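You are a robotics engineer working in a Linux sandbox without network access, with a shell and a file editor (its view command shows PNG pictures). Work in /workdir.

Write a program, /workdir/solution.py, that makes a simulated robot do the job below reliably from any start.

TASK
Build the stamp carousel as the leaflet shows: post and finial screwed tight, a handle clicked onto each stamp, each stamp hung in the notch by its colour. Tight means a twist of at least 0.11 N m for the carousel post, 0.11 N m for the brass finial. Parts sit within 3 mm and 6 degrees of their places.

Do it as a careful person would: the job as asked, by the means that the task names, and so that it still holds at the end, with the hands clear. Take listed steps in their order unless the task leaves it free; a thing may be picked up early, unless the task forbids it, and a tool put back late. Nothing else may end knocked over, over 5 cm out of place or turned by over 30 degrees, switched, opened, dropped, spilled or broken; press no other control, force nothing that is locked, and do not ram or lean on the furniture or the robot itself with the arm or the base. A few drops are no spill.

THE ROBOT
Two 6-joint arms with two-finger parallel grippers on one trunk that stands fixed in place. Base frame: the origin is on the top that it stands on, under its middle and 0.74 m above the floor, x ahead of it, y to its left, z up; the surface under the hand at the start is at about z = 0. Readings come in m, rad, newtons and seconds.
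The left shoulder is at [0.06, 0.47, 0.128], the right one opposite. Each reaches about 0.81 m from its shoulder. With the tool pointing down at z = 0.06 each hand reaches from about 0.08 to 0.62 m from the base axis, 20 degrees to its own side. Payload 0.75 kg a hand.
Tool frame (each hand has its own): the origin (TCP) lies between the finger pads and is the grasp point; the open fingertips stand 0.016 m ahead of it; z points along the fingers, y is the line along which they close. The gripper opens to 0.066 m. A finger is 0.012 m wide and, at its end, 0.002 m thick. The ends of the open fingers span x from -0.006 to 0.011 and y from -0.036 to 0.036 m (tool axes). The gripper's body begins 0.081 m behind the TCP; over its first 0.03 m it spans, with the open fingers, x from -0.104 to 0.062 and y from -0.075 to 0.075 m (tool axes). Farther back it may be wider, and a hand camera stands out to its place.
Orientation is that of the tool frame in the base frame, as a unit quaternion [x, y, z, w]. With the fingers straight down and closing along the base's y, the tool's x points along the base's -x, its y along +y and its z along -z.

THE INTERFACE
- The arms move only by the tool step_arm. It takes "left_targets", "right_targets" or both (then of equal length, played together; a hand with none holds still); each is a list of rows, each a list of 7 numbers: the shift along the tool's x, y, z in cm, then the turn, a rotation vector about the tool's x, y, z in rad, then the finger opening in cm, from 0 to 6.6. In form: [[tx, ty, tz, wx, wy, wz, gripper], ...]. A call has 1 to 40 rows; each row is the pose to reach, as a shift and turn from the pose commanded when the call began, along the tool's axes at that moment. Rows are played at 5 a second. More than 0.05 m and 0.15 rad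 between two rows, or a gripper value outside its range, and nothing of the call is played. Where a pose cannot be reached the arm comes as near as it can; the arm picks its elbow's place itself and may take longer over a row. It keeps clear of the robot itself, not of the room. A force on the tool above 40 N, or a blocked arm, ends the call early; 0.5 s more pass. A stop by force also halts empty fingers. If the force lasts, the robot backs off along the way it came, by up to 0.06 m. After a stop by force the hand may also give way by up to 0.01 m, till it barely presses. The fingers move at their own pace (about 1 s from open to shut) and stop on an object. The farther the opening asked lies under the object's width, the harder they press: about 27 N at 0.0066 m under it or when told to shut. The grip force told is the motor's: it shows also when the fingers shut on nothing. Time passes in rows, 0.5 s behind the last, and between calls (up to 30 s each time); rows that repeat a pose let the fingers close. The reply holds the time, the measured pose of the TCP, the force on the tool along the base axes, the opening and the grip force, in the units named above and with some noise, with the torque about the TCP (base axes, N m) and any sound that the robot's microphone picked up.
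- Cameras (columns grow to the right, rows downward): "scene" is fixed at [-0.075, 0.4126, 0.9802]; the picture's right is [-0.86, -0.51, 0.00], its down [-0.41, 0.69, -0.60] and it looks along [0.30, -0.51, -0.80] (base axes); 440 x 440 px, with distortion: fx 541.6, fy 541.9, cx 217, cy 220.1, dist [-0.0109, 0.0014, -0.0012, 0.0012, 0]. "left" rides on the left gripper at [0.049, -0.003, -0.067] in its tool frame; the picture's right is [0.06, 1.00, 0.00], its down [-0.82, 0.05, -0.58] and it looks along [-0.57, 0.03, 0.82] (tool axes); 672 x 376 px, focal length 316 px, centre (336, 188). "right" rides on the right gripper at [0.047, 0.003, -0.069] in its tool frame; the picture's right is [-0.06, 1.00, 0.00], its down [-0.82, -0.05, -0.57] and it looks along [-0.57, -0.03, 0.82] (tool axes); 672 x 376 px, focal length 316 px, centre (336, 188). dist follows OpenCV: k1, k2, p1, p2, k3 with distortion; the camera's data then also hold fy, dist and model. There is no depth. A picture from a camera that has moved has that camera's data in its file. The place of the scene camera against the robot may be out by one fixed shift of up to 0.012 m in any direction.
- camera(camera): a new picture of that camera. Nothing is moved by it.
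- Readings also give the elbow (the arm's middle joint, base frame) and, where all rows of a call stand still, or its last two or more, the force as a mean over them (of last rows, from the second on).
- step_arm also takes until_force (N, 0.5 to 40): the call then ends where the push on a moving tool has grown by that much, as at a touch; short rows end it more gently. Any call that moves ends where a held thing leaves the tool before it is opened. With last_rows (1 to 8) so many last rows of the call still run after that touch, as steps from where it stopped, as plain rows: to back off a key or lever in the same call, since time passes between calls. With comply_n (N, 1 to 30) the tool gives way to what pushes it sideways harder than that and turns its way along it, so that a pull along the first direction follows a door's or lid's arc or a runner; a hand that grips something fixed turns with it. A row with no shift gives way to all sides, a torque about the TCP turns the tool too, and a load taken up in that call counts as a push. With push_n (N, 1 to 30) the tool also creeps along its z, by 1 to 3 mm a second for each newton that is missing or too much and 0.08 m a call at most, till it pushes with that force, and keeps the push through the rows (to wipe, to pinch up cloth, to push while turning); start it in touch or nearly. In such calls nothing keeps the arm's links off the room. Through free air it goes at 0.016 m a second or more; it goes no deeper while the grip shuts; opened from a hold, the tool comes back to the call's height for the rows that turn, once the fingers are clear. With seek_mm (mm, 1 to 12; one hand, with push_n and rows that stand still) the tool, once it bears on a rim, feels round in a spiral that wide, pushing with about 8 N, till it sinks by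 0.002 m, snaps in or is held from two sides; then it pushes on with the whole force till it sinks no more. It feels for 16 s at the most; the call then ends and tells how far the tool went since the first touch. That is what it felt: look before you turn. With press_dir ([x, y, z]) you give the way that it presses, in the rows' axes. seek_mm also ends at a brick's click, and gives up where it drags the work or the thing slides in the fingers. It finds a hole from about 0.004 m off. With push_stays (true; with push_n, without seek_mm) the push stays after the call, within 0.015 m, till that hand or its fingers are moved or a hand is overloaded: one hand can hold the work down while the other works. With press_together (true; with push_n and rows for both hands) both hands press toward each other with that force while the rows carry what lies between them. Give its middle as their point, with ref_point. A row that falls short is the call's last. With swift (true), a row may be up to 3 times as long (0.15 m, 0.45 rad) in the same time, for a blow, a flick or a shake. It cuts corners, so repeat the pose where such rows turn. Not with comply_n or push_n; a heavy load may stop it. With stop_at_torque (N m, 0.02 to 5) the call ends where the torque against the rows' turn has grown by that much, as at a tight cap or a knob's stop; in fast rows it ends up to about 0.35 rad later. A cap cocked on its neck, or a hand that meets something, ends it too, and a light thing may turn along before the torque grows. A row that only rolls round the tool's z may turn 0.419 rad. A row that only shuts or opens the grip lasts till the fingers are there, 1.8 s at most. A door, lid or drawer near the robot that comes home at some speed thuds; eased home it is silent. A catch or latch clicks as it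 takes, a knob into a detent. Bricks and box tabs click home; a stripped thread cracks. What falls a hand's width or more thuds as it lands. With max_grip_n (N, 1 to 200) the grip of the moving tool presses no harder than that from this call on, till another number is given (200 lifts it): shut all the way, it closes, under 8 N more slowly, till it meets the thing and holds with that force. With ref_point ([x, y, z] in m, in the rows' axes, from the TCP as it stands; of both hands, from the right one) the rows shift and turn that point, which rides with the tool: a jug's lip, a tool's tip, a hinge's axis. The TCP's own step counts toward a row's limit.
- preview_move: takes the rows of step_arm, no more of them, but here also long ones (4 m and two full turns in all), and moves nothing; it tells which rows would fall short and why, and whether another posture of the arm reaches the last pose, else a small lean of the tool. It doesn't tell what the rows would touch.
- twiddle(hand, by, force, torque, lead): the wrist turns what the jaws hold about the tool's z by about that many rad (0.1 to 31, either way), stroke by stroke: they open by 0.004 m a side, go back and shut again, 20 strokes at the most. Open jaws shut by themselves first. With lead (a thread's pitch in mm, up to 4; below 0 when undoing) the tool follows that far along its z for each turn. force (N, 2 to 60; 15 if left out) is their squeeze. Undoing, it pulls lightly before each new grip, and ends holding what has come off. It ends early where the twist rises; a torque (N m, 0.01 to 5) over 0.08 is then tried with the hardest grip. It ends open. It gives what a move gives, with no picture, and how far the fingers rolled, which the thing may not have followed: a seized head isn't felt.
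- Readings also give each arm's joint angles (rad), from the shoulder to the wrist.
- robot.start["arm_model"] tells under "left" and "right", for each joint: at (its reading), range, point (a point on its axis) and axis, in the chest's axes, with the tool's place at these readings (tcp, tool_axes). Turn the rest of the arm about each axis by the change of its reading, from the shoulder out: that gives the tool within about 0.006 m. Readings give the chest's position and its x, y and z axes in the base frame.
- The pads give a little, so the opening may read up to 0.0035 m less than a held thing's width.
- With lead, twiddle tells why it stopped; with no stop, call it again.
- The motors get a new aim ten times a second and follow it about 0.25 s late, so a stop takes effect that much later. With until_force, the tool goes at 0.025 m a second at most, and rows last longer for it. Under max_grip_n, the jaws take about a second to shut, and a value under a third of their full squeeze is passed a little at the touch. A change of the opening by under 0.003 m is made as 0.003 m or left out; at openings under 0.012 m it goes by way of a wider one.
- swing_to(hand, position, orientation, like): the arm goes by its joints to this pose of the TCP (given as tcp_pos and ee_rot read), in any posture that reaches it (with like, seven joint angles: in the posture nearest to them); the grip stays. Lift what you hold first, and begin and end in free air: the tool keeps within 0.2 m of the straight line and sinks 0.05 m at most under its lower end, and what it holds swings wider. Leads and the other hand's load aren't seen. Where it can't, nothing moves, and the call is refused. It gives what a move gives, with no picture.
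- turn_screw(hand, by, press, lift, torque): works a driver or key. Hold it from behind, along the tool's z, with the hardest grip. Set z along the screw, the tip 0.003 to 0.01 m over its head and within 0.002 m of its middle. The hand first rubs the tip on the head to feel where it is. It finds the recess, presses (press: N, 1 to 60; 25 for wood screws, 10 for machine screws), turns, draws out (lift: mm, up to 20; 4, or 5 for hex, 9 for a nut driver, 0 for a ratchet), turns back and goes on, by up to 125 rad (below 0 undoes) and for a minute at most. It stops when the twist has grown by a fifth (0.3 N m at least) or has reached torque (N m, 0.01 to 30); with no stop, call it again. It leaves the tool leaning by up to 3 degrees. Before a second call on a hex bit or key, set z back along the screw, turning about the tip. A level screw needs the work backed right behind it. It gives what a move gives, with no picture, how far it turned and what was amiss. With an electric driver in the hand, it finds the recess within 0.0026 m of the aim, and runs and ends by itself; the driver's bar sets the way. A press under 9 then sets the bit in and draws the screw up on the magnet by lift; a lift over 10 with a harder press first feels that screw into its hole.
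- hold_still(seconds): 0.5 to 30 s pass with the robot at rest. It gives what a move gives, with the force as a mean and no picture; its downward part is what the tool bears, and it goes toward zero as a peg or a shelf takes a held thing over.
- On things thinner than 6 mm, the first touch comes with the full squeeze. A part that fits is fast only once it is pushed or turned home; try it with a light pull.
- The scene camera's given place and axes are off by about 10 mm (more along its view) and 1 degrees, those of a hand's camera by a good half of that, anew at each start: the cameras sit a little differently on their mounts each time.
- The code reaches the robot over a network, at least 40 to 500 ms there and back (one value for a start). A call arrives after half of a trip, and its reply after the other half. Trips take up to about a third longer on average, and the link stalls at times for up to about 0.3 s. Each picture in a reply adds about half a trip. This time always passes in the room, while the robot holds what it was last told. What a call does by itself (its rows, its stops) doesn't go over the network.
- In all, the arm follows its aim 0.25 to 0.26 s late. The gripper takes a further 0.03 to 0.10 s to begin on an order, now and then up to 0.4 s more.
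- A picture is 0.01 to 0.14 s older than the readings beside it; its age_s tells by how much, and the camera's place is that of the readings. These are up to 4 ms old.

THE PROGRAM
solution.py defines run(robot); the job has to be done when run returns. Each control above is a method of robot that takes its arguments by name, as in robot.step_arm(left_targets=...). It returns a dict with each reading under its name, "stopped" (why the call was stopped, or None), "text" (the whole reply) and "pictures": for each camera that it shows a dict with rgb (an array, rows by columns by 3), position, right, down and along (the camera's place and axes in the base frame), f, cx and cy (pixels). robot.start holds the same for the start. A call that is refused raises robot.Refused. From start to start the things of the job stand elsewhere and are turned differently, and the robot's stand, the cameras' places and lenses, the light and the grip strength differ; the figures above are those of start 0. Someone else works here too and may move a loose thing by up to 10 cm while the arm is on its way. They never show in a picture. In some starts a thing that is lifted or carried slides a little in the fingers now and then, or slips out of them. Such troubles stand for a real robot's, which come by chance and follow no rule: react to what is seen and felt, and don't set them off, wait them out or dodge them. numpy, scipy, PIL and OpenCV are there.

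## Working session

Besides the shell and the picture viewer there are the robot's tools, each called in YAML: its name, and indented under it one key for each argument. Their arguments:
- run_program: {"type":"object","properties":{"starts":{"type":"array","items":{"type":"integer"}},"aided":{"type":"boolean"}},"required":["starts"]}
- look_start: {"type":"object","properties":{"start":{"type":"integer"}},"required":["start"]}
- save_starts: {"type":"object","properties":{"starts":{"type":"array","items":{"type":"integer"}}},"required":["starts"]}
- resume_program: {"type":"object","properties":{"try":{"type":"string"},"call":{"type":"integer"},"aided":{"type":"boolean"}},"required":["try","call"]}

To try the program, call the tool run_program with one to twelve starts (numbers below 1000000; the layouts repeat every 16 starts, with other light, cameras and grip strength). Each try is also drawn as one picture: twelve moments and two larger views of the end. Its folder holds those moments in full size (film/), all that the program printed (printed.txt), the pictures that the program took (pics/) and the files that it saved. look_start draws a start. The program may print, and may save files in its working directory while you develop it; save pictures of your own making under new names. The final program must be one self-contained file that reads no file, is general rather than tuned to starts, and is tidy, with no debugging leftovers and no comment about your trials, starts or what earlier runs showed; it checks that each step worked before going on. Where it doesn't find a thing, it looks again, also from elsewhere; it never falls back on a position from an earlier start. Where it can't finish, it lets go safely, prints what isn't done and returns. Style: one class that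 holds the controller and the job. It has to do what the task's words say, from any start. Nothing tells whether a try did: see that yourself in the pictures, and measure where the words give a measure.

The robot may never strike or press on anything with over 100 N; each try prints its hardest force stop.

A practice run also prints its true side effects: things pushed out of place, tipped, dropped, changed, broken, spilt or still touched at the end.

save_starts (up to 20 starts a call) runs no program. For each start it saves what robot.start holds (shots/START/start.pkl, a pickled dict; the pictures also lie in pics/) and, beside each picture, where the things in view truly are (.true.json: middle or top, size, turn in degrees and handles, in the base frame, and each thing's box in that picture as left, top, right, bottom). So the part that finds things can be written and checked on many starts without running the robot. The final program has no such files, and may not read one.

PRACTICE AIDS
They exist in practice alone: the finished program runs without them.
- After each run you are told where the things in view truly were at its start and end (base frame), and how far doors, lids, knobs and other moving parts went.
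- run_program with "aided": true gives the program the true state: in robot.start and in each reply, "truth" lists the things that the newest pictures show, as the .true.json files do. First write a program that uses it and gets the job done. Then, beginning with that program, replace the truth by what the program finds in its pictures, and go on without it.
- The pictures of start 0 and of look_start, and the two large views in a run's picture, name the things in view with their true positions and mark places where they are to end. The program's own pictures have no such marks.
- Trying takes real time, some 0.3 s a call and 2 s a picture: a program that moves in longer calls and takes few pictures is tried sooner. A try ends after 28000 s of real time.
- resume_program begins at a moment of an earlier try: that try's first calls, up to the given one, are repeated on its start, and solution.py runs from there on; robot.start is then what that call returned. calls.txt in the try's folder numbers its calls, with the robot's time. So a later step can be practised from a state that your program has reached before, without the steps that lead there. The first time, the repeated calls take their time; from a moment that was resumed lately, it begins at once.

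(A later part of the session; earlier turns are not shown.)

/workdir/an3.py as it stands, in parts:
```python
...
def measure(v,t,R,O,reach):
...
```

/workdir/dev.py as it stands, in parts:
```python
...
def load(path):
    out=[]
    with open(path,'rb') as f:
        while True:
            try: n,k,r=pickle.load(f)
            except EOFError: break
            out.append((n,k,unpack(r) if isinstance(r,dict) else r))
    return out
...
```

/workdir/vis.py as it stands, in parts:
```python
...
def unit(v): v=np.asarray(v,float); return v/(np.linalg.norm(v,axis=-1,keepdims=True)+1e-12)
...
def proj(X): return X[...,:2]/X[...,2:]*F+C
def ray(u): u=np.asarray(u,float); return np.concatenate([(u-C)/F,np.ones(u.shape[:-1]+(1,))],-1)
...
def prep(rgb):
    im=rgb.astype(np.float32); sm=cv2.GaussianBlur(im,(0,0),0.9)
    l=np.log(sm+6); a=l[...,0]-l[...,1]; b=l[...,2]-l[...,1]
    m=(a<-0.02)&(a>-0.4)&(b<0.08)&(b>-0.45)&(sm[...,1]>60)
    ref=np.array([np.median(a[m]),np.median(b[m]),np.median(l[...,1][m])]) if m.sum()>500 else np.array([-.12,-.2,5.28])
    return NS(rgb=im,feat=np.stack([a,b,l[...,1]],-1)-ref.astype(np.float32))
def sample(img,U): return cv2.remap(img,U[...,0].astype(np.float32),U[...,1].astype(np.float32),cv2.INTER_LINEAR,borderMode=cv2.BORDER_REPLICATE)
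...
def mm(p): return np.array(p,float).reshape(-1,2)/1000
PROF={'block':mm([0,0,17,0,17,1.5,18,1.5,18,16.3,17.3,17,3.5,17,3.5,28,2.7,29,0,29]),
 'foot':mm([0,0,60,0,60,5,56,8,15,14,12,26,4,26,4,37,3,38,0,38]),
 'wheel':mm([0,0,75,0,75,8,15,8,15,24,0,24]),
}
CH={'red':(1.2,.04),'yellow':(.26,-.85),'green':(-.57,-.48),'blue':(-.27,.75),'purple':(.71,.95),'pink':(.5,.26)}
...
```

View /workdir/v/m.png

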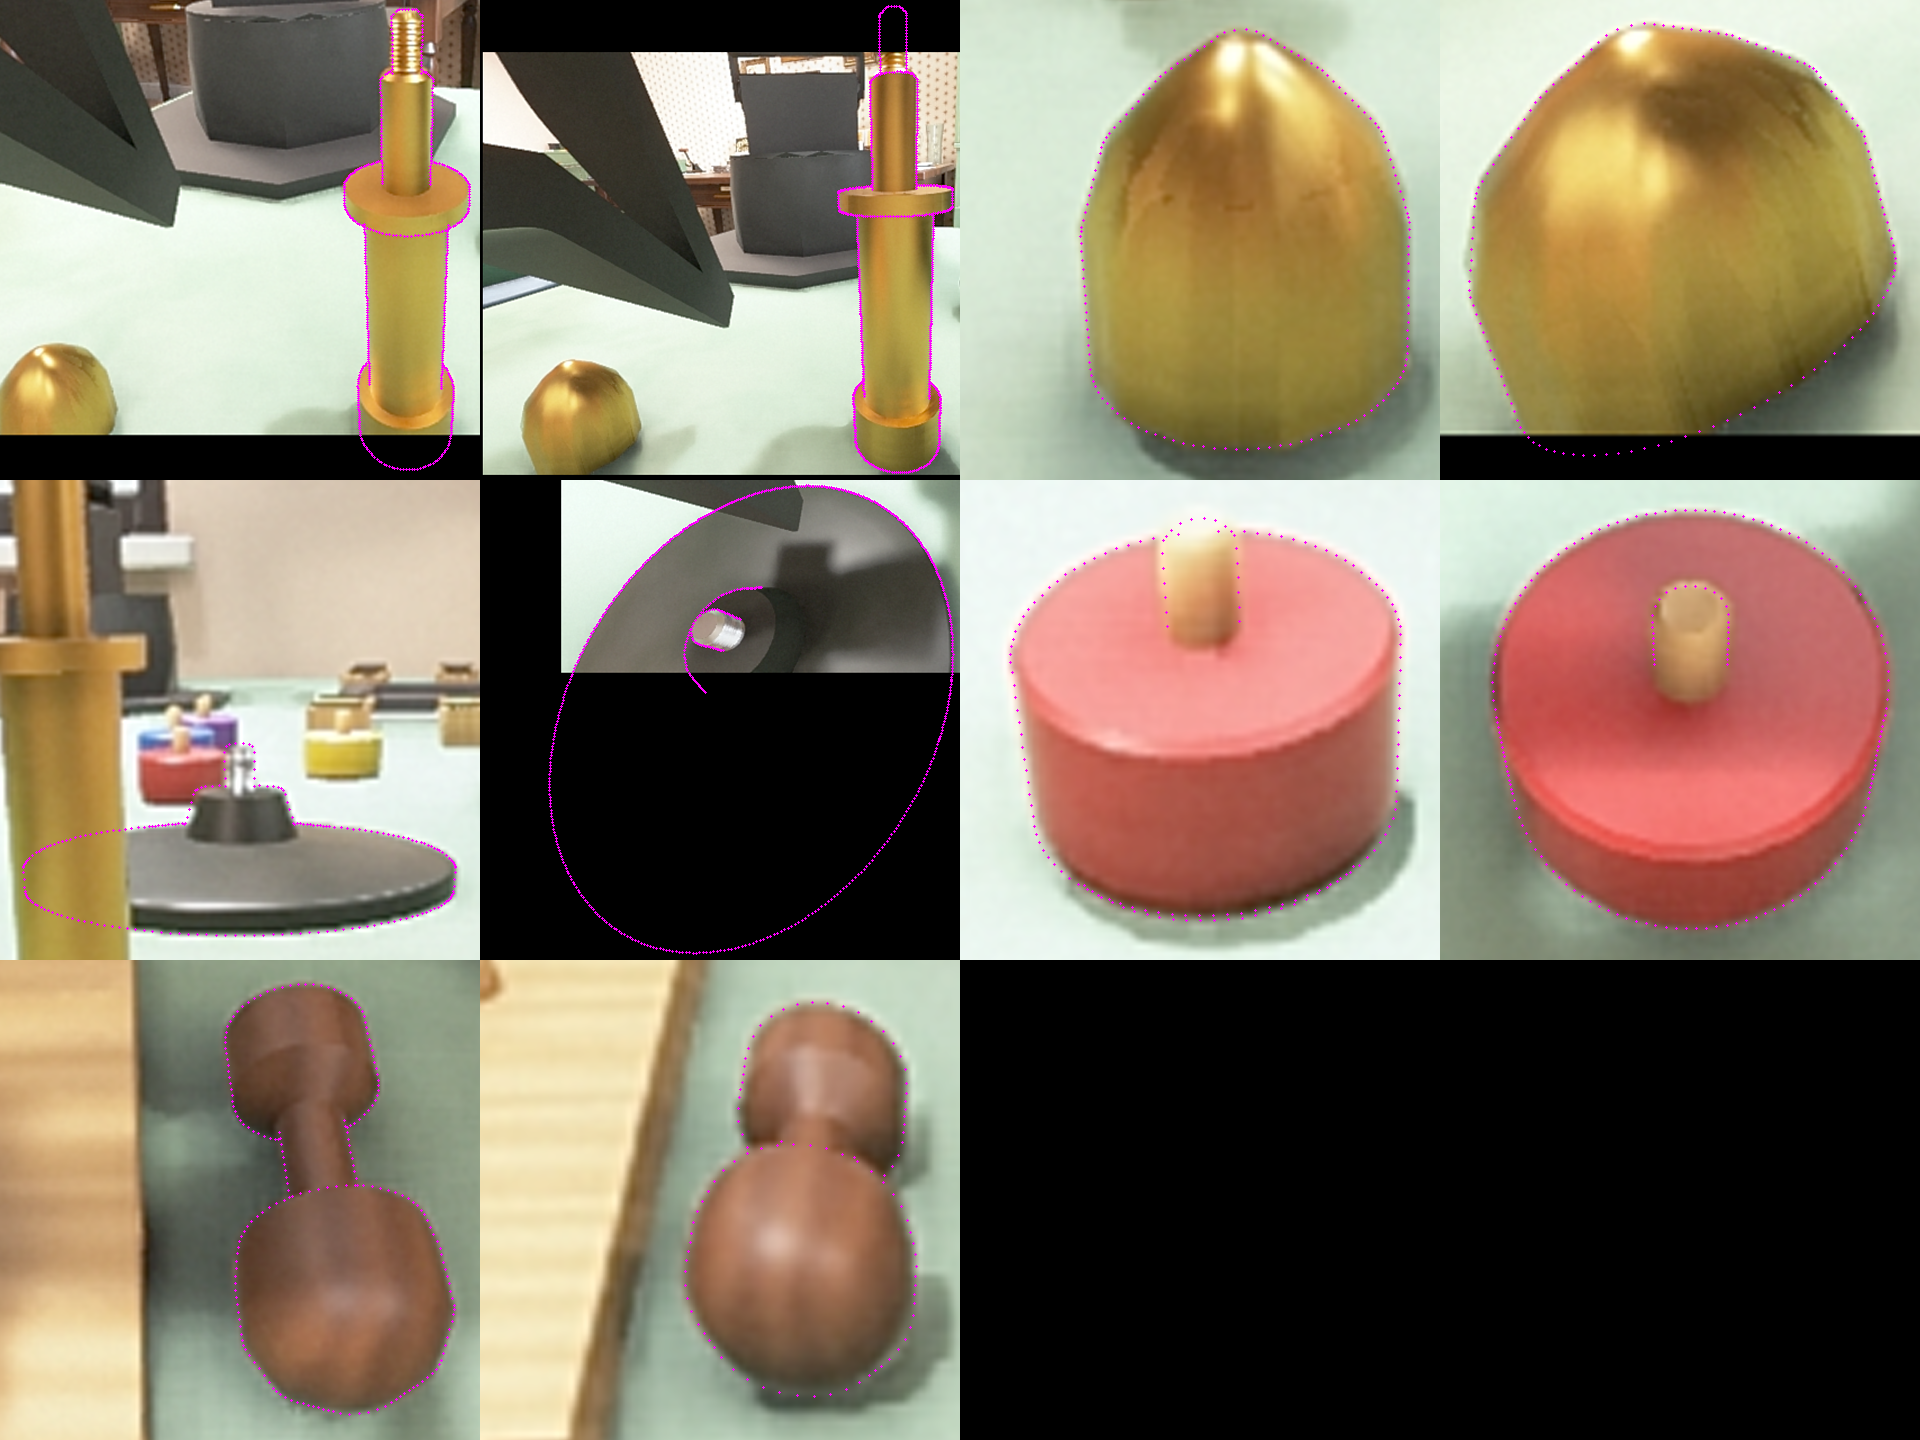

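```bash
cd /workdir; cat > an8.py <<'EOF'
import pickle
from vis import *
from scipy.optimize import least_squares
np.set_printoptions(precision=2,suppress=True,linewidth=200)
V=pickle.load(open('an7.pkl','rb'))
def rect(v,o,ex,ey,half,res):
    s=np.arange(-half,half,res); P=o+s[None,:,None]*ex+s[:,None,None]*ey
    return sample(v.rgb,proj((P-v.t)@v.R)).astype(np.uint8)
a=np.radians(5);ex=np.array([np.cos(a),np.sin(a),0]);ey=np.array([np.sin(a),-np.cos(a),0])
im=rect(V[16],np.array([.4235,-.415,.006]),ex,ey,.09,.0002)
for k in range(-9,10):
    cv2.line(im,(450+k*50,0),(450+k*50,899),(0,0,255) if k else (255,0,0),1);cv2.line(im,(0,450+k*50),(899,450+k*50),(0,0,255) if k else (255,0,0),1)
# leaflet plane from matched features
sift=cv2.SIFT_create(); K=[sift.detectAndCompute(cv2.cvtColor(V[i].rgb.astype(np.uint8),cv2.COLOR_RGB2GRAY),None) for i in (13,15,12,14)]
P=[]
for (i,j),(vi,vj) in (((0,1),(13,15)),((1,2),(15,12)),((1,3),(15,14))):
    for m,n in cv2.BFMatcher().knnMatch(K[i][1],K[j][1],k=2):
        if m.distance<.7*n.distance:
            d=[unit(V[vi].R@ray(K[i][0][m.queryIdx].pt)),unit(V[vj].R@ray(K[j][0][m.trainIdx].pt))]
            s,r=np.linalg.lstsq(np.c_[d[0],-d[1]],V[vj].t-V[vi].t,rcond=None)[:2]
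            if len(r) and r[0]<.002**2: P.append(V[vi].t+d[0]*s[0])
P=np.array(P);P=P[(P[:,2]>.02)&(P[:,0]>.5)&(P[:,0]<.8)]
s=least_squares(lambda x:P[:,0]-x[0]-x[1]*P[:,1]-x[2]*P[:,2],[.55,0,.5],loss='cauchy',f_scale=.002).x;print(len(P),s,np.degrees(np.arctan(s[1:])))
ey=-unit([s[1],1,0]);ez=unit([s[2],0,1])
im2=rect(V[12],np.array([s[0]-.2*s[1],-.2,0])+ez*.15,ey,-ez,.27,.0006)
for k in range(-5,6): cv2.line(im2,(450+int(k*83.3),0),(450+int(k*83.3),899),(0,0,255),1);cv2.line(im2,(0,450+int(k*83.3)),(899,450+int(k*83.3)),(0,0,255),1)
cv2.imwrite('v/m.png',np.hstack([im[:900,:900],im2[:900,:900]])[:,:,::-1])
import vis,an3
from dev import load
for run in('004_start0','004_start3'):
  O,D,s0=pickle.load(open('an3.pkl','rb'))[run]; pics=[list(r['pictures'].values())[0]['rgb'] for n,k,r in load(f'runs/{run}/log.pkl') if n=='camera']
  an3.PROF['block']=mm([0,0,17,0,17,2,18,2,18,19,17,20,3.5,20,3.5,28,2.5,29,0,29]);an3.PROF['foot']=mm([0,0,60,0,60,6,58,7.6,15.5,15,12,26,4,26,4,37,3,38,0,38])
  for gam in(1,1.5,2.2,3):
    o={}
    for d,p in list(zip(D,pics))[::2]:
        v=prep(p);v.rgb=255*(v.rgb/255)**gam
        for m in an3.measure(v,d.t,d.R,O,2):
            r=((proj((m[1]+O[m[0]]-d.t)@d.R)-m[3])*m[2]).sum(1)
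            if np.linalg.norm(m[2].mean(0))<.25:
                A=np.c_[m[2],np.ones(len(r))];c=np.linalg.lstsq(A,r,rcond=None)[0];o.setdefault((d.h[0],m[0]),[]).append((c[2],np.std(r-A@c)))
    print(run,gam,' '.join(f'{k[0]}{k[1][:3]} {np.median(x,0)[0]:.2f}/{np.median(x,0)[1]:.2f}' for k,x in sorted(o.items())))
EOF
time python3 an8.py
```

```text
219 [ 0.53 -0.    0.57] [-0.24 29.85]
004_start0 1 lblu 0.67/0.43 lfoo 0.25/0.17 lpin 0.40/0.40 lpur 0.75/0.57 lred 0.64/0.30 lwhe 0.30/0.81 lyel 0.69/0.38 rblu 0.49/0.30 rfoo 0.23/0.15 rpin 0.20/0.50 rpur 0.40/0.33 rred 0.56/0.40 rwhe 0.06/0.55 ryel 0.25/0.45
004_start0 1.5 lblu 0.66/0.48 lfoo 0.20/0.17 lpin 0.42/0.42 lpur 0.92/0.58 lred 0.62/0.33 lwhe 0.41/0.85 lyel 0.61/0.37 rblu 0.43/0.33 rfoo 0.15/0.17 rpin 0.17/0.56 rpur 0.32/0.38 rred 0.51/0.47 rwhe -0.06/0.48 ryel 0.17/0.47
004_start0 2.2 lblu 0.65/0.57 lfoo 0.15/0.18 lpin 0.44/0.43 lpur 1.14/0.60 lred 0.57/0.37 lwhe 0.55/0.87 lyel 0.64/0.39 rblu 0.39/0.40 rfoo 0.02/0.32 rpin 0.15/0.61 rpur 0.22/0.41 rred 0.39/0.52 rwhe -0.04/0.43 ryel 0.19/0.56
004_start0 3 lblu 0.66/0.67 lfoo 0.10/0.18 lpin 0.44/0.45 lpur 1.33/0.52 lred 0.50/0.39 lwhe 0.67/0.88 lyel 0.66/0.43 rblu 0.34/0.41 rfoo -0.08/0.36 rpin 0.16/0.69 rpur 0.13/0.41 rred 0.30/0.57 rwhe 0.03/0.41 ryel 0.21/0.61
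004_start3 1 lblu 0.43/0.24 lfoo 0.17/0.14 lgre 0.35/0.62 lpin 0.19/0.48 lpur 0.56/0.42 lred 0.55/0.37 lwhe 0.38/0.79 lyel 0.38/0.55 rblu 0.70/0.30 rfoo 0.22/0.14 rgre 0.38/0.32 rpin 0.35/0.40 rpur 1.07/0.58 rred 0.22/0.51 rwhe -0.08/0.72 ryel 0.26/0.38
004_start3 1.5 lblu 0.35/0.25 lfoo 0.07/0.15 lgre 0.32/0.64 lpin 0.19/0.49 lpur 0.48/0.34 lred 0.57/0.39 lwhe 0.41/0.84 lyel 0.51/0.60 rblu 0.71/0.37 rfoo 0.18/0.14 rgre 0.32/0.35 rpin 0.37/0.44 rpur 0.99/0.59 rred 0.16/0.55 rwhe -0.13/0.71 ryel 0.23/0.50
004_start3 2.2 lblu 0.27/0.26 lfoo -0.02/0.16 lgre 0.46/0.60 lpin 0.21/0.49 lpur 0.40/0.43 lred 0.66/0.40 lwhe 0.43/0.92 lyel 0.51/0.50 rblu 0.77/0.43 rfoo 0.14/0.15 rgre 0.29/0.41 rpin 0.41/0.53 rpur 1.03/0.59 rred 0.03/0.58 rwhe -0.11/0.70 ryel 0.21/0.56
004_start3 3 lblu 0.21/0.29 lfoo -0.10/0.17 lgre 0.77/0.64 lpin 0.20/0.52 lpur 0.34/0.46 lred 0.65/0.43 lwhe 0.53/0.90 lyel 0.55/0.55 rblu 0.77/0.59 rfoo 0.08/0.17 rgre 0.24/0.42 rpin 0.44/0.53 rpur 0.86/0.59 rred -0.06/0.59 rwhe -0.07/0.71 ryel 0.23/0.61
real	0m4.417s
user	0m4.467s
sys	0m0.240s
```

View /workdir/v/m.png

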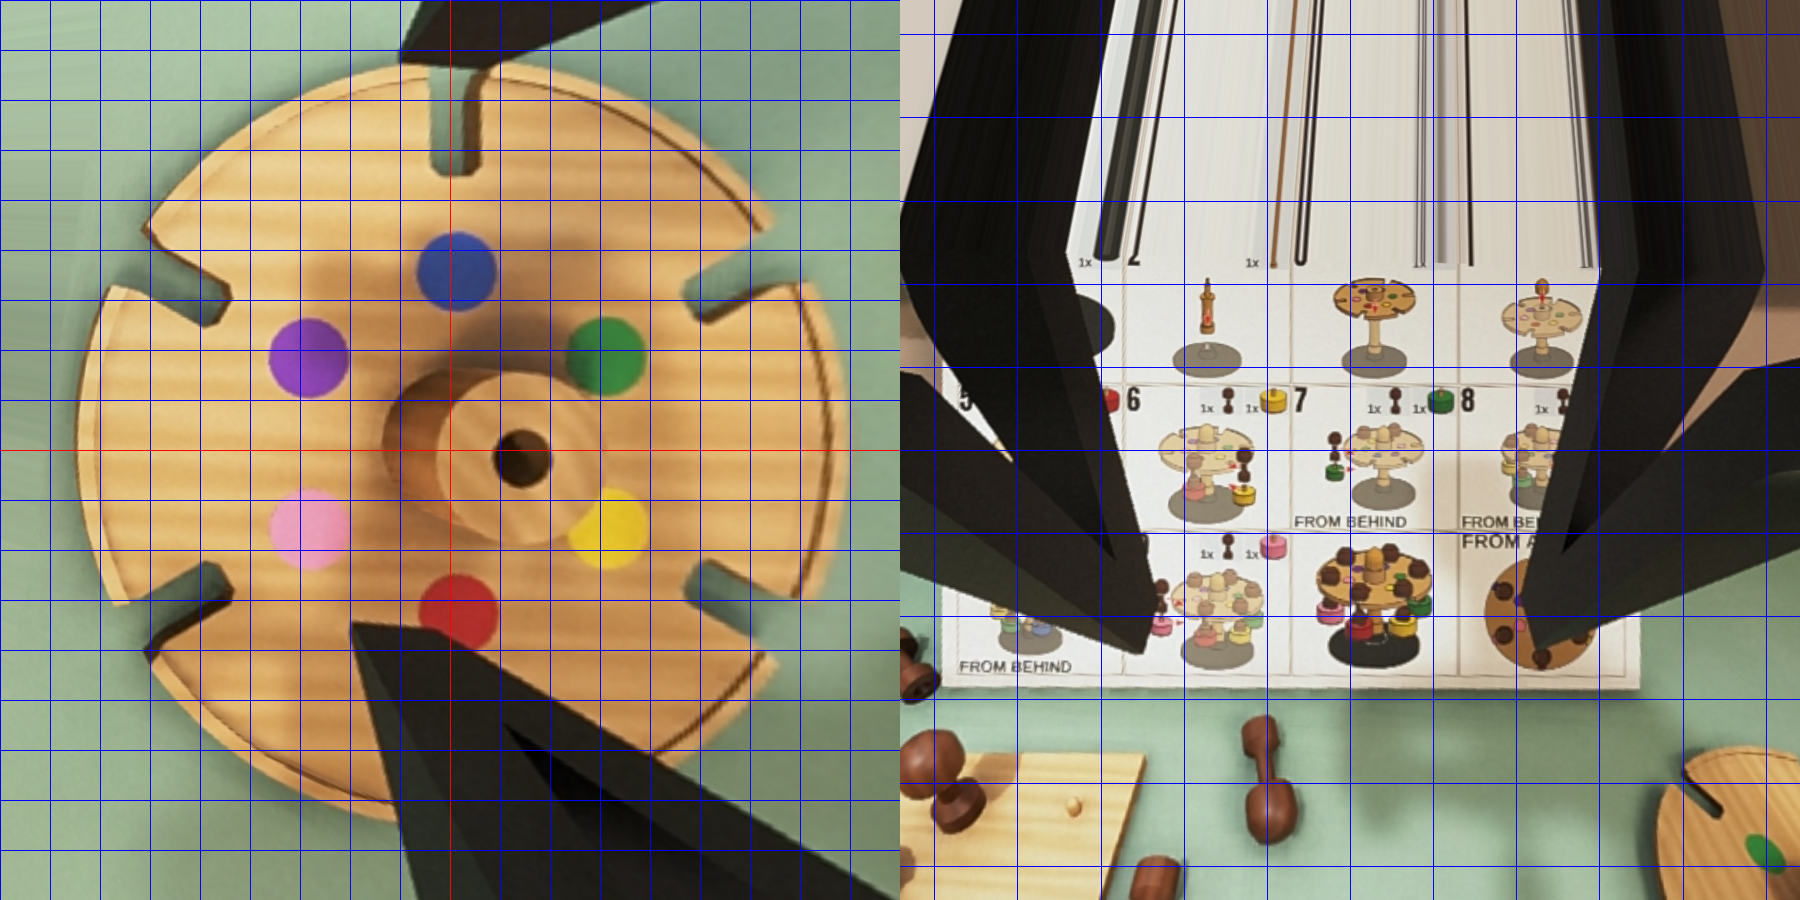

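```bash
cd /workdir; cat > an9.py <<'EOF'
import pickle
from vis import *
import vis,an3
from dev import load
np.set_printoptions(precision=2,suppress=True,linewidth=200)
rows=[]
an3.PROF['block']=mm([0,0,17,0,17,2,18,2,18,19,17,20,3.5,20,3.5,28,2.5,29,0,29])
for run,i in(('004_start0',38),('004_start3',9)):
    O,D,s0=pickle.load(open('an3.pkl','rb'))[run]; pics=[list(r['pictures'].values())[0]['rgb'] for n,k,r in load(f'runs/{run}/log.pkl') if n=='camera']
    d=D[i];v=prep(pics[i]);ims=[]
    for m in [m for m in an3.measure(v,d.t,d.R,O,2) if m[0] in CH and np.linalg.norm(m[2].mean(0))<.3][:2]:
        u=proj((m[1]+O[m[0]]-d.t)@d.R);lo=np.floor(u.min(0)-5);sc=6
        Y=cv2.cvtColor(pics[i],cv2.COLOR_RGB2YCrCb); Cc=Y.copy();Cc[...,0]=150;Cc=cv2.cvtColor(Cc,cv2.COLOR_YCrCb2RGB)
        for src in(np.dstack([Y[...,0]]*3),Cc):
            im=cv2.warpAffine(src,np.array([[sc,0,-lo[0]*sc],[0,sc,-lo[1]*sc]]),(400,400),flags=cv2.INTER_NEAREST)
            for p in (u-lo)*sc: cv2.circle(im,tuple(int(i) for i in p.round()),1,(255,0,255),-1)
            for p in (m[3]-lo)*sc: cv2.circle(im,tuple(int(i) for i in p.round()),1,(0,255,255),-1)
            ims.append(im[::-1,::-1])
    rows.append(np.hstack(ims))
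cv2.imwrite('v/m.png',np.vstack(rows)[:,:,::-1])
EOF
python3 an9.py
```

```text
Traceback (most recent call last):
  File "/workdir/an9.py", line 20, in <module>
    cv2.imwrite('v/m.png',np.vstack(rows)[:,:,::-1])
                          ~~~~~~~~~^^^^^^
ValueError: all the input array dimensions except for the concatenation axis must match exactly, but along dimension 1, the array at index 0 has size 1600 and the array at index 1 has size 800
```

View /workdir/v/m.png

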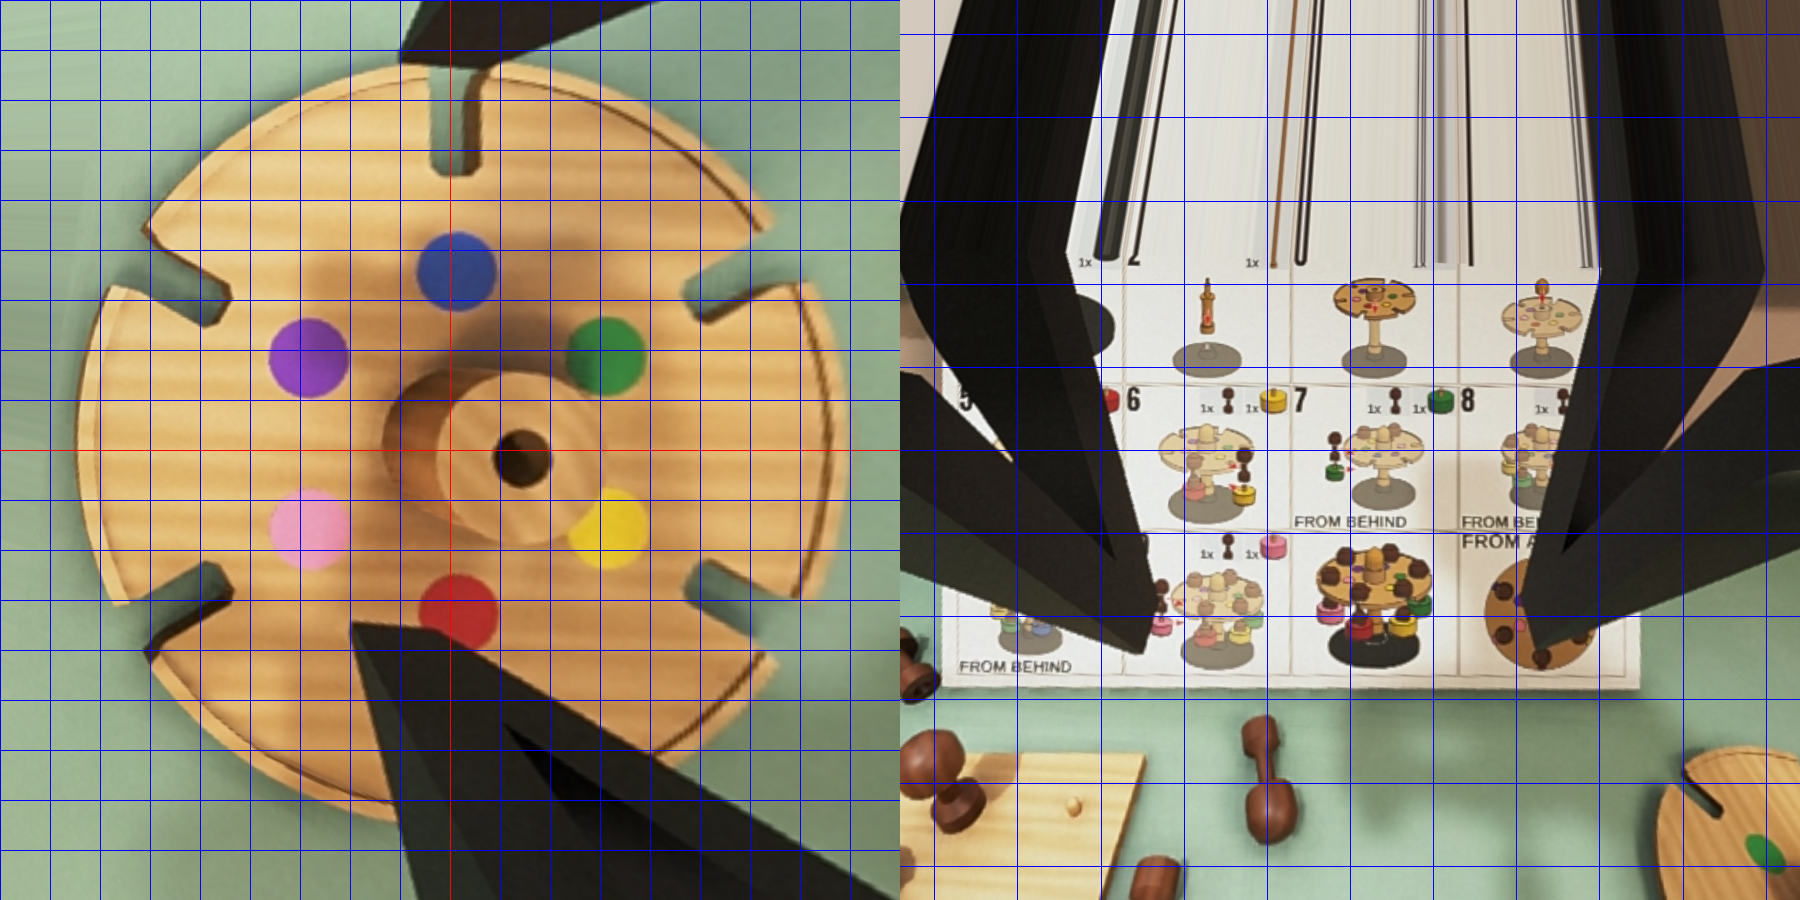

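```bash
cd /workdir; ls; cat dev.py; cat kin.py; cat vis.py
```

```text
__pycache__
an1.py
an2.py
an3.pkl
an3.py
an4.py
an5.py
an6.py
an7.pkl
an7.py
an8.py
an9.py
dev.py
kin.py
mont.py
pics
runs
shots
solution.py
start0
v
vis.py
"""development helpers (recording, simple motion)"""
import numpy as np, pickle, time, cv2
from scipy.spatial.transform import Rotation as Rot
DOWN=np.array([[-1,0,0],[0,1,0],[0,0,-1.]])
def ori(yaw=0,pitch=0,roll=0):
    return Rot.from_euler('z',yaw,degrees=True).as_matrix()@Rot.from_euler('y',-pitch,degrees=True).as_matrix()@DOWN@Rot.from_euler('z',roll,degrees=True).as_matrix()
def pack(r):
    r=dict(r); pics={}
    for k,p in (r.get('pictures') or {}).items():
        p=dict(p); p['png']=cv2.imencode('.png',p.pop('rgb')[:,:,::-1])[1].tobytes(); pics[k]=p
    r['pictures']=pics
    return r
def unpack(r):
    for p in r.get('pictures',{}).values():
        if 'png' in p: p['rgb']=cv2.imdecode(np.frombuffer(p.pop('png'),np.uint8),1)[:,:,::-1].copy()
    return r
def load(path):
    out=[]
    with open(path,'rb') as f:
        while True:
            try: n,k,r=pickle.load(f)
            except EOFError: break
            out.append((n,k,unpack(r) if isinstance(r,dict) else r))
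    return out
class Rec:
    def __init__(s,robot):
        s.r=robot; s.start=robot.start; s.Refused=robot.Refused; s.f=open('log.pkl','wb'); pickle.dump(('start',{},pack(robot.start)),s.f); s.n=0
    def note(s,k,v): pickle.dump(('note',k,[v]),s.f); s.f.flush()
    def __getattr__(s,name):
        def call(**kw):
            s.n+=1
            r=getattr(s.r,name)(**kw); pickle.dump((name,kw,pack(r)),s.f); s.f.flush(); return r
        return call
class Bot:
    def __init__(s,robot):
        s.r=Rec(robot); s.st=robot.start
        s.cmd={h:s.meas(h) for h in ('left','right')}; s.g={h:s.st[h+'_grip_width']*100 if s.st[h+'_gripper_force']<5 else 0 for h in ('left','right')}
    def meas(s,h): return np.array(s.st[h+'_tcp_pos']),Rot.from_quat(s.st[h+'_ee_rot']).as_matrix()
    def rows(s,h,poses,g=None):
        p0,R0=s.cmd[h]
        if g is not None: s.g[h]=g
        return [[float(x) for x in list(R0.T@(p-p0)*100)+list(Rot.from_matrix(R0.T@R).as_rotvec())+[min(6.6,s.g[h])]] for p,R in poses]
    def path(s,h,p,R,step=0.035,astep=0.14):
        p0,R0=s.cmd[h]; p=np.array(p,float); w=Rot.from_matrix(R0.T@R).as_rotvec()
        n=int(max(1,np.ceil(np.linalg.norm(p-p0)/step),np.ceil(np.linalg.norm(w)/astep)))
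        return [(p0+(p-p0)*(i+1)/n,R0@Rot.from_rotvec(w*(i+1)/n).as_matrix()) for i in range(n)]
    def play(s,h,poses,g=None,**kw):
        s.st=s.r.step_arm(**{h+'_targets':s.rows(h,poses,g)},**kw); s.cmd[h]=poses[-1]
        s.r.note('cmd',(h,poses[-1]))
        if s.st['stopped']: print('STOP',s.st['stopped']); s.cmd[h]=s.meas(h)
        return s.st
    def go(s,h,p,R=None,g=None,hold=1,step=0.035,**kw):
        P=s.path(h,p,s.cmd[h][1] if R is None else R,step)
        return s.play(h,P+[P[-1]]*hold,g,**kw)
    def grip(s,h,g,**kw): return s.play(h,[s.cmd[h]],g,**kw)
    def cam(s,c): return s.r.camera(camera=c)
    def err(s,h):
        p,R=s.meas(h); return np.r_[(p-s.cmd[h][0])*1000,np.degrees(Rot.from_matrix(R@s.cmd[h][1].T).as_rotvec())].round(2)
import numpy as np
from scipy.spatial.transform import Rotation as Rot
IDX=[0,1,3,4,5,6]
def rv(v): return Rot.from_rotvec(v).as_matrix()
class Arm:
    def __init__(s,start,h):
        m=start['arm_model'][h]; c=np.array(start['chest position'])
        s.at=np.array(m['at'])[IDX]; s.pt=np.array(m['point'])[IDX]+c; s.ax=np.array(m['axis'])[IDX]; s.ax/=np.linalg.norm(s.ax,axis=1)[:,None]
        s.tcp=np.array(m['tcp'])+c; s.R=Rot.from_matrix(np.array(m['tool_axes']).T).as_matrix(); s.range=np.array(m['range'])[IDX]
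    def fk(s,q,full=False):
        R=np.eye(3);t=np.zeros(3);P=[];A=[]
        for i in range(6):
            P.append(R@s.pt[i]+t);A.append(R@s.ax[i])
            Ri=rv(s.ax[i]*(q[i]-s.at[i])); t=t+R@(s.pt[i]-Ri@s.pt[i]); R=R@Ri
        if full: return R@s.tcp+t,R@s.R,np.array(P),np.array(A)
        return R@s.tcp+t,R@s.R
def jac(arm,q):
    p,R,P,A=arm.fk(q,True); return np.r_[np.cross(A,p-P).T,A.T]
def ik(arm,p,R,q):
    q=q.copy()
    for i in range(20):
        a,B=arm.fk(q); e=np.r_[p-a,Rot.from_matrix(R@B.T).as_rotvec()]
        q+=np.linalg.solve(jac(arm,q),e)
        if abs(e).max()<1e-7: break
    return q
import numpy as np, cv2
from types import SimpleNamespace as NS
from scipy.spatial.transform import Rotation as Rot
def rv(v): return Rot.from_rotvec(v).as_matrix()
def unit(v): v=np.asarray(v,float); return v/(np.linalg.norm(v,axis=-1,keepdims=True)+1e-12)
def campose(p): return np.array(p['position'],float),Rot.from_matrix(np.array([p['right'],p['down'],p['along']]).T).as_matrix()
F=316.4; C=np.array([335.5,187.5])
def proj(X): return X[...,:2]/X[...,2:]*F+C
def ray(u): u=np.asarray(u,float); return np.concatenate([(u-C)/F,np.ones(u.shape[:-1]+(1,))],-1)
def contour(profile,origin,axis,spacing=3.0):
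    """outline of a turned body in camera coordinates -> points, image normals, (r,z) index"""
    r,z=profile[:,0],profile[:,1]
    eye=-origin; h=eye@axis; ex=eye-h*axis; rho=np.linalg.norm(ex)+1e-9; ex=ex/rho; ey=np.cross(axis,ex)
    dr,dz=np.diff(r),np.diff(z); ln=np.hypot(dr,dz); nr,nz=dz/ln,-dr/ln
    lim=np.arccos(np.clip((nr*r[:-1]-nz*(h-z[:-1]))/(np.maximum(nr,1e-9)*rho),-1,1))
    step=spacing*np.hypot(rho,h-z.mean())/F
    S=[]
    for i in range(len(ln)):
        if 0<lim[i]<np.pi:
            n=max(1,int(round(ln[i]/step))); s=(np.arange(n)+.5)/n
            for sg in (1,-1): S.append(np.c_[i+s,np.full(n,sg*lim[i]),np.zeros(n)])
        if i and r[i]>0 and dr[i-1]*dz[i]-dz[i-1]*dr[i]>0:
            n=int(round(abs(lim[i]-lim[i-1])*r[i]/step))
            if n:
                a=lim[i-1]+(lim[i]-lim[i-1])*(np.arange(n)+.5)/n
                for sg in (1,-1): S.append(np.c_[np.full(n,i),sg*a,np.ones(n)])
    S=np.concatenate(S); k=np.arange(len(r)); rr,zz=np.interp(S[:,0],k,r),np.interp(S[:,0],k,z); c,s=np.cos(S[:,1]),np.sin(S[:,1])
    P=np.c_[rr*c,rr*s,zz]; view=np.array([rho,0,h])-P; view=unit(view)
    i=np.minimum(S[:,0].astype(int),len(ln)-1); arc=S[:,2]>0
    N=np.c_[nr[i]*c,nr[i]*s,nz[i]]
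    side=np.cross(view,np.c_[-s,c,0*c]); mean=N+np.c_[nr[i-1]*c,nr[i-1]*s,nz[i-1]]
    N[arc]=(unit(side)*np.sign((side*mean).sum(1))[:,None])[arc]
    t=np.geomspace(0.002,np.hypot(z[-1]-z[0],2*r.max()),22)
    Q=(P+N*0.0003)[:,None]+view[:,None]*t[None,:,None]
    hid=(np.hypot(Q[...,0],Q[...,1])<np.interp(Q[...,2],z,r,left=-1,right=-1)).any(1)
    B=np.array([ex,ey,axis])
    return (origin+P@B)[~hid],unit((N@B)[~hid,:2]),S[~hid],B
def prep(rgb):
    im=rgb.astype(np.float32); sm=cv2.GaussianBlur(im,(0,0),0.9)
    l=np.log(sm+6); a=l[...,0]-l[...,1]; b=l[...,2]-l[...,1]
    m=(a<-0.02)&(a>-0.4)&(b<0.08)&(b>-0.45)&(sm[...,1]>60)
    ref=np.array([np.median(a[m]),np.median(b[m]),np.median(l[...,1][m])]) if m.sum()>500 else np.array([-.12,-.2,5.28])
    return NS(rgb=im,feat=np.stack([a,b,l[...,1]],-1)-ref.astype(np.float32))
def sample(img,U): return cv2.remap(img,U[...,0].astype(np.float32),U[...,1].astype(np.float32),cv2.INTER_LINEAR,borderMode=cv2.BORDER_REPLICATE)
def edges(v,u,n,w,reach,free=None):
    """offset of the object's edge along each normal, with a strength"""
    s=np.arange(-reach-4,reach+4.01,0.5); T=n[:,::-1]*[1,-1]
    U=u[:,None]+n[:,None]*s[None,:,None]
    g=(sample(v.feat,U+T[:,None])+sample(v.feat,U-T[:,None]))@np.asarray(w,np.float32)/2
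    d=(g[:,4:-12]+g[:,6:-10]-g[:,10:-6]-g[:,12:-4])/2
    k=np.argmax(d*np.exp(-0.5*(s[8:-8]/(reach+.5))**2),1); rows=np.arange(len(u)); st=d[rows,k]; off=s[8:-8][k]
    f=np.arange(-3,3.01,0.5); U=u[:,None]+n[:,None]*(off[:,None]+f)[...,None]
    c=(sample(v.rgb,U)*2+sample(v.rgb,U+T[:,None]*.8)+sample(v.rgb,U-T[:,None]*.8))/4
    dc=c[:,:3].mean(1)-c[:,-3:].mean(1); p=(c*unit(dc)[:,None]).sum(2)
    gr=np.maximum(p[:,:-2]-p[:,2:],0); gr=np.maximum(gr-0.4*gr.max(1,keepdims=True),0)+1e-9
    off=off+(gr*f[1:-1]).sum(1)/gr.sum(1)
    e=u+n*off[:,None]
    ok=(e[:,0]>2)&(e[:,0]<669)&(e[:,1]>2)&(e[:,1]<373)
    fin=sample(v.feat,(e-n*2.5)[:,None])[:,0]; fout=sample(v.feat,(e+n*2.5)[:,None])[:,0]
    return e,np.where(ok,st,0),fin,fout
def mm(p): return np.array(p,float).reshape(-1,2)/1000
PROF={'block':mm([0,0,17,0,17,1.5,18,1.5,18,16.3,17.3,17,3.5,17,3.5,28,2.7,29,0,29]),
 'foot':mm([0,0,60,0,60,5,56,8,15,14,12,26,4,26,4,37,3,38,0,38]),
 'wheel':mm([0,0,75,0,75,8,15,8,15,24,0,24]),
}
CH={'red':(1.2,.04),'yellow':(.26,-.85),'green':(-.57,-.48),'blue':(-.27,.75),'purple':(.71,.95),'pink':(.5,.26)}
W={k:np.r_[np.array(c)/np.dot(c,c),0] for k,c in CH.items()}
W.update(foot=np.array([1.,0,-.7]),wheel=np.array([2.5,-.5,0]),handle=np.array([1.2,0,-.4]),post=np.array([.8,-1,0]),finial=np.array([.8,-1,0]))
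```

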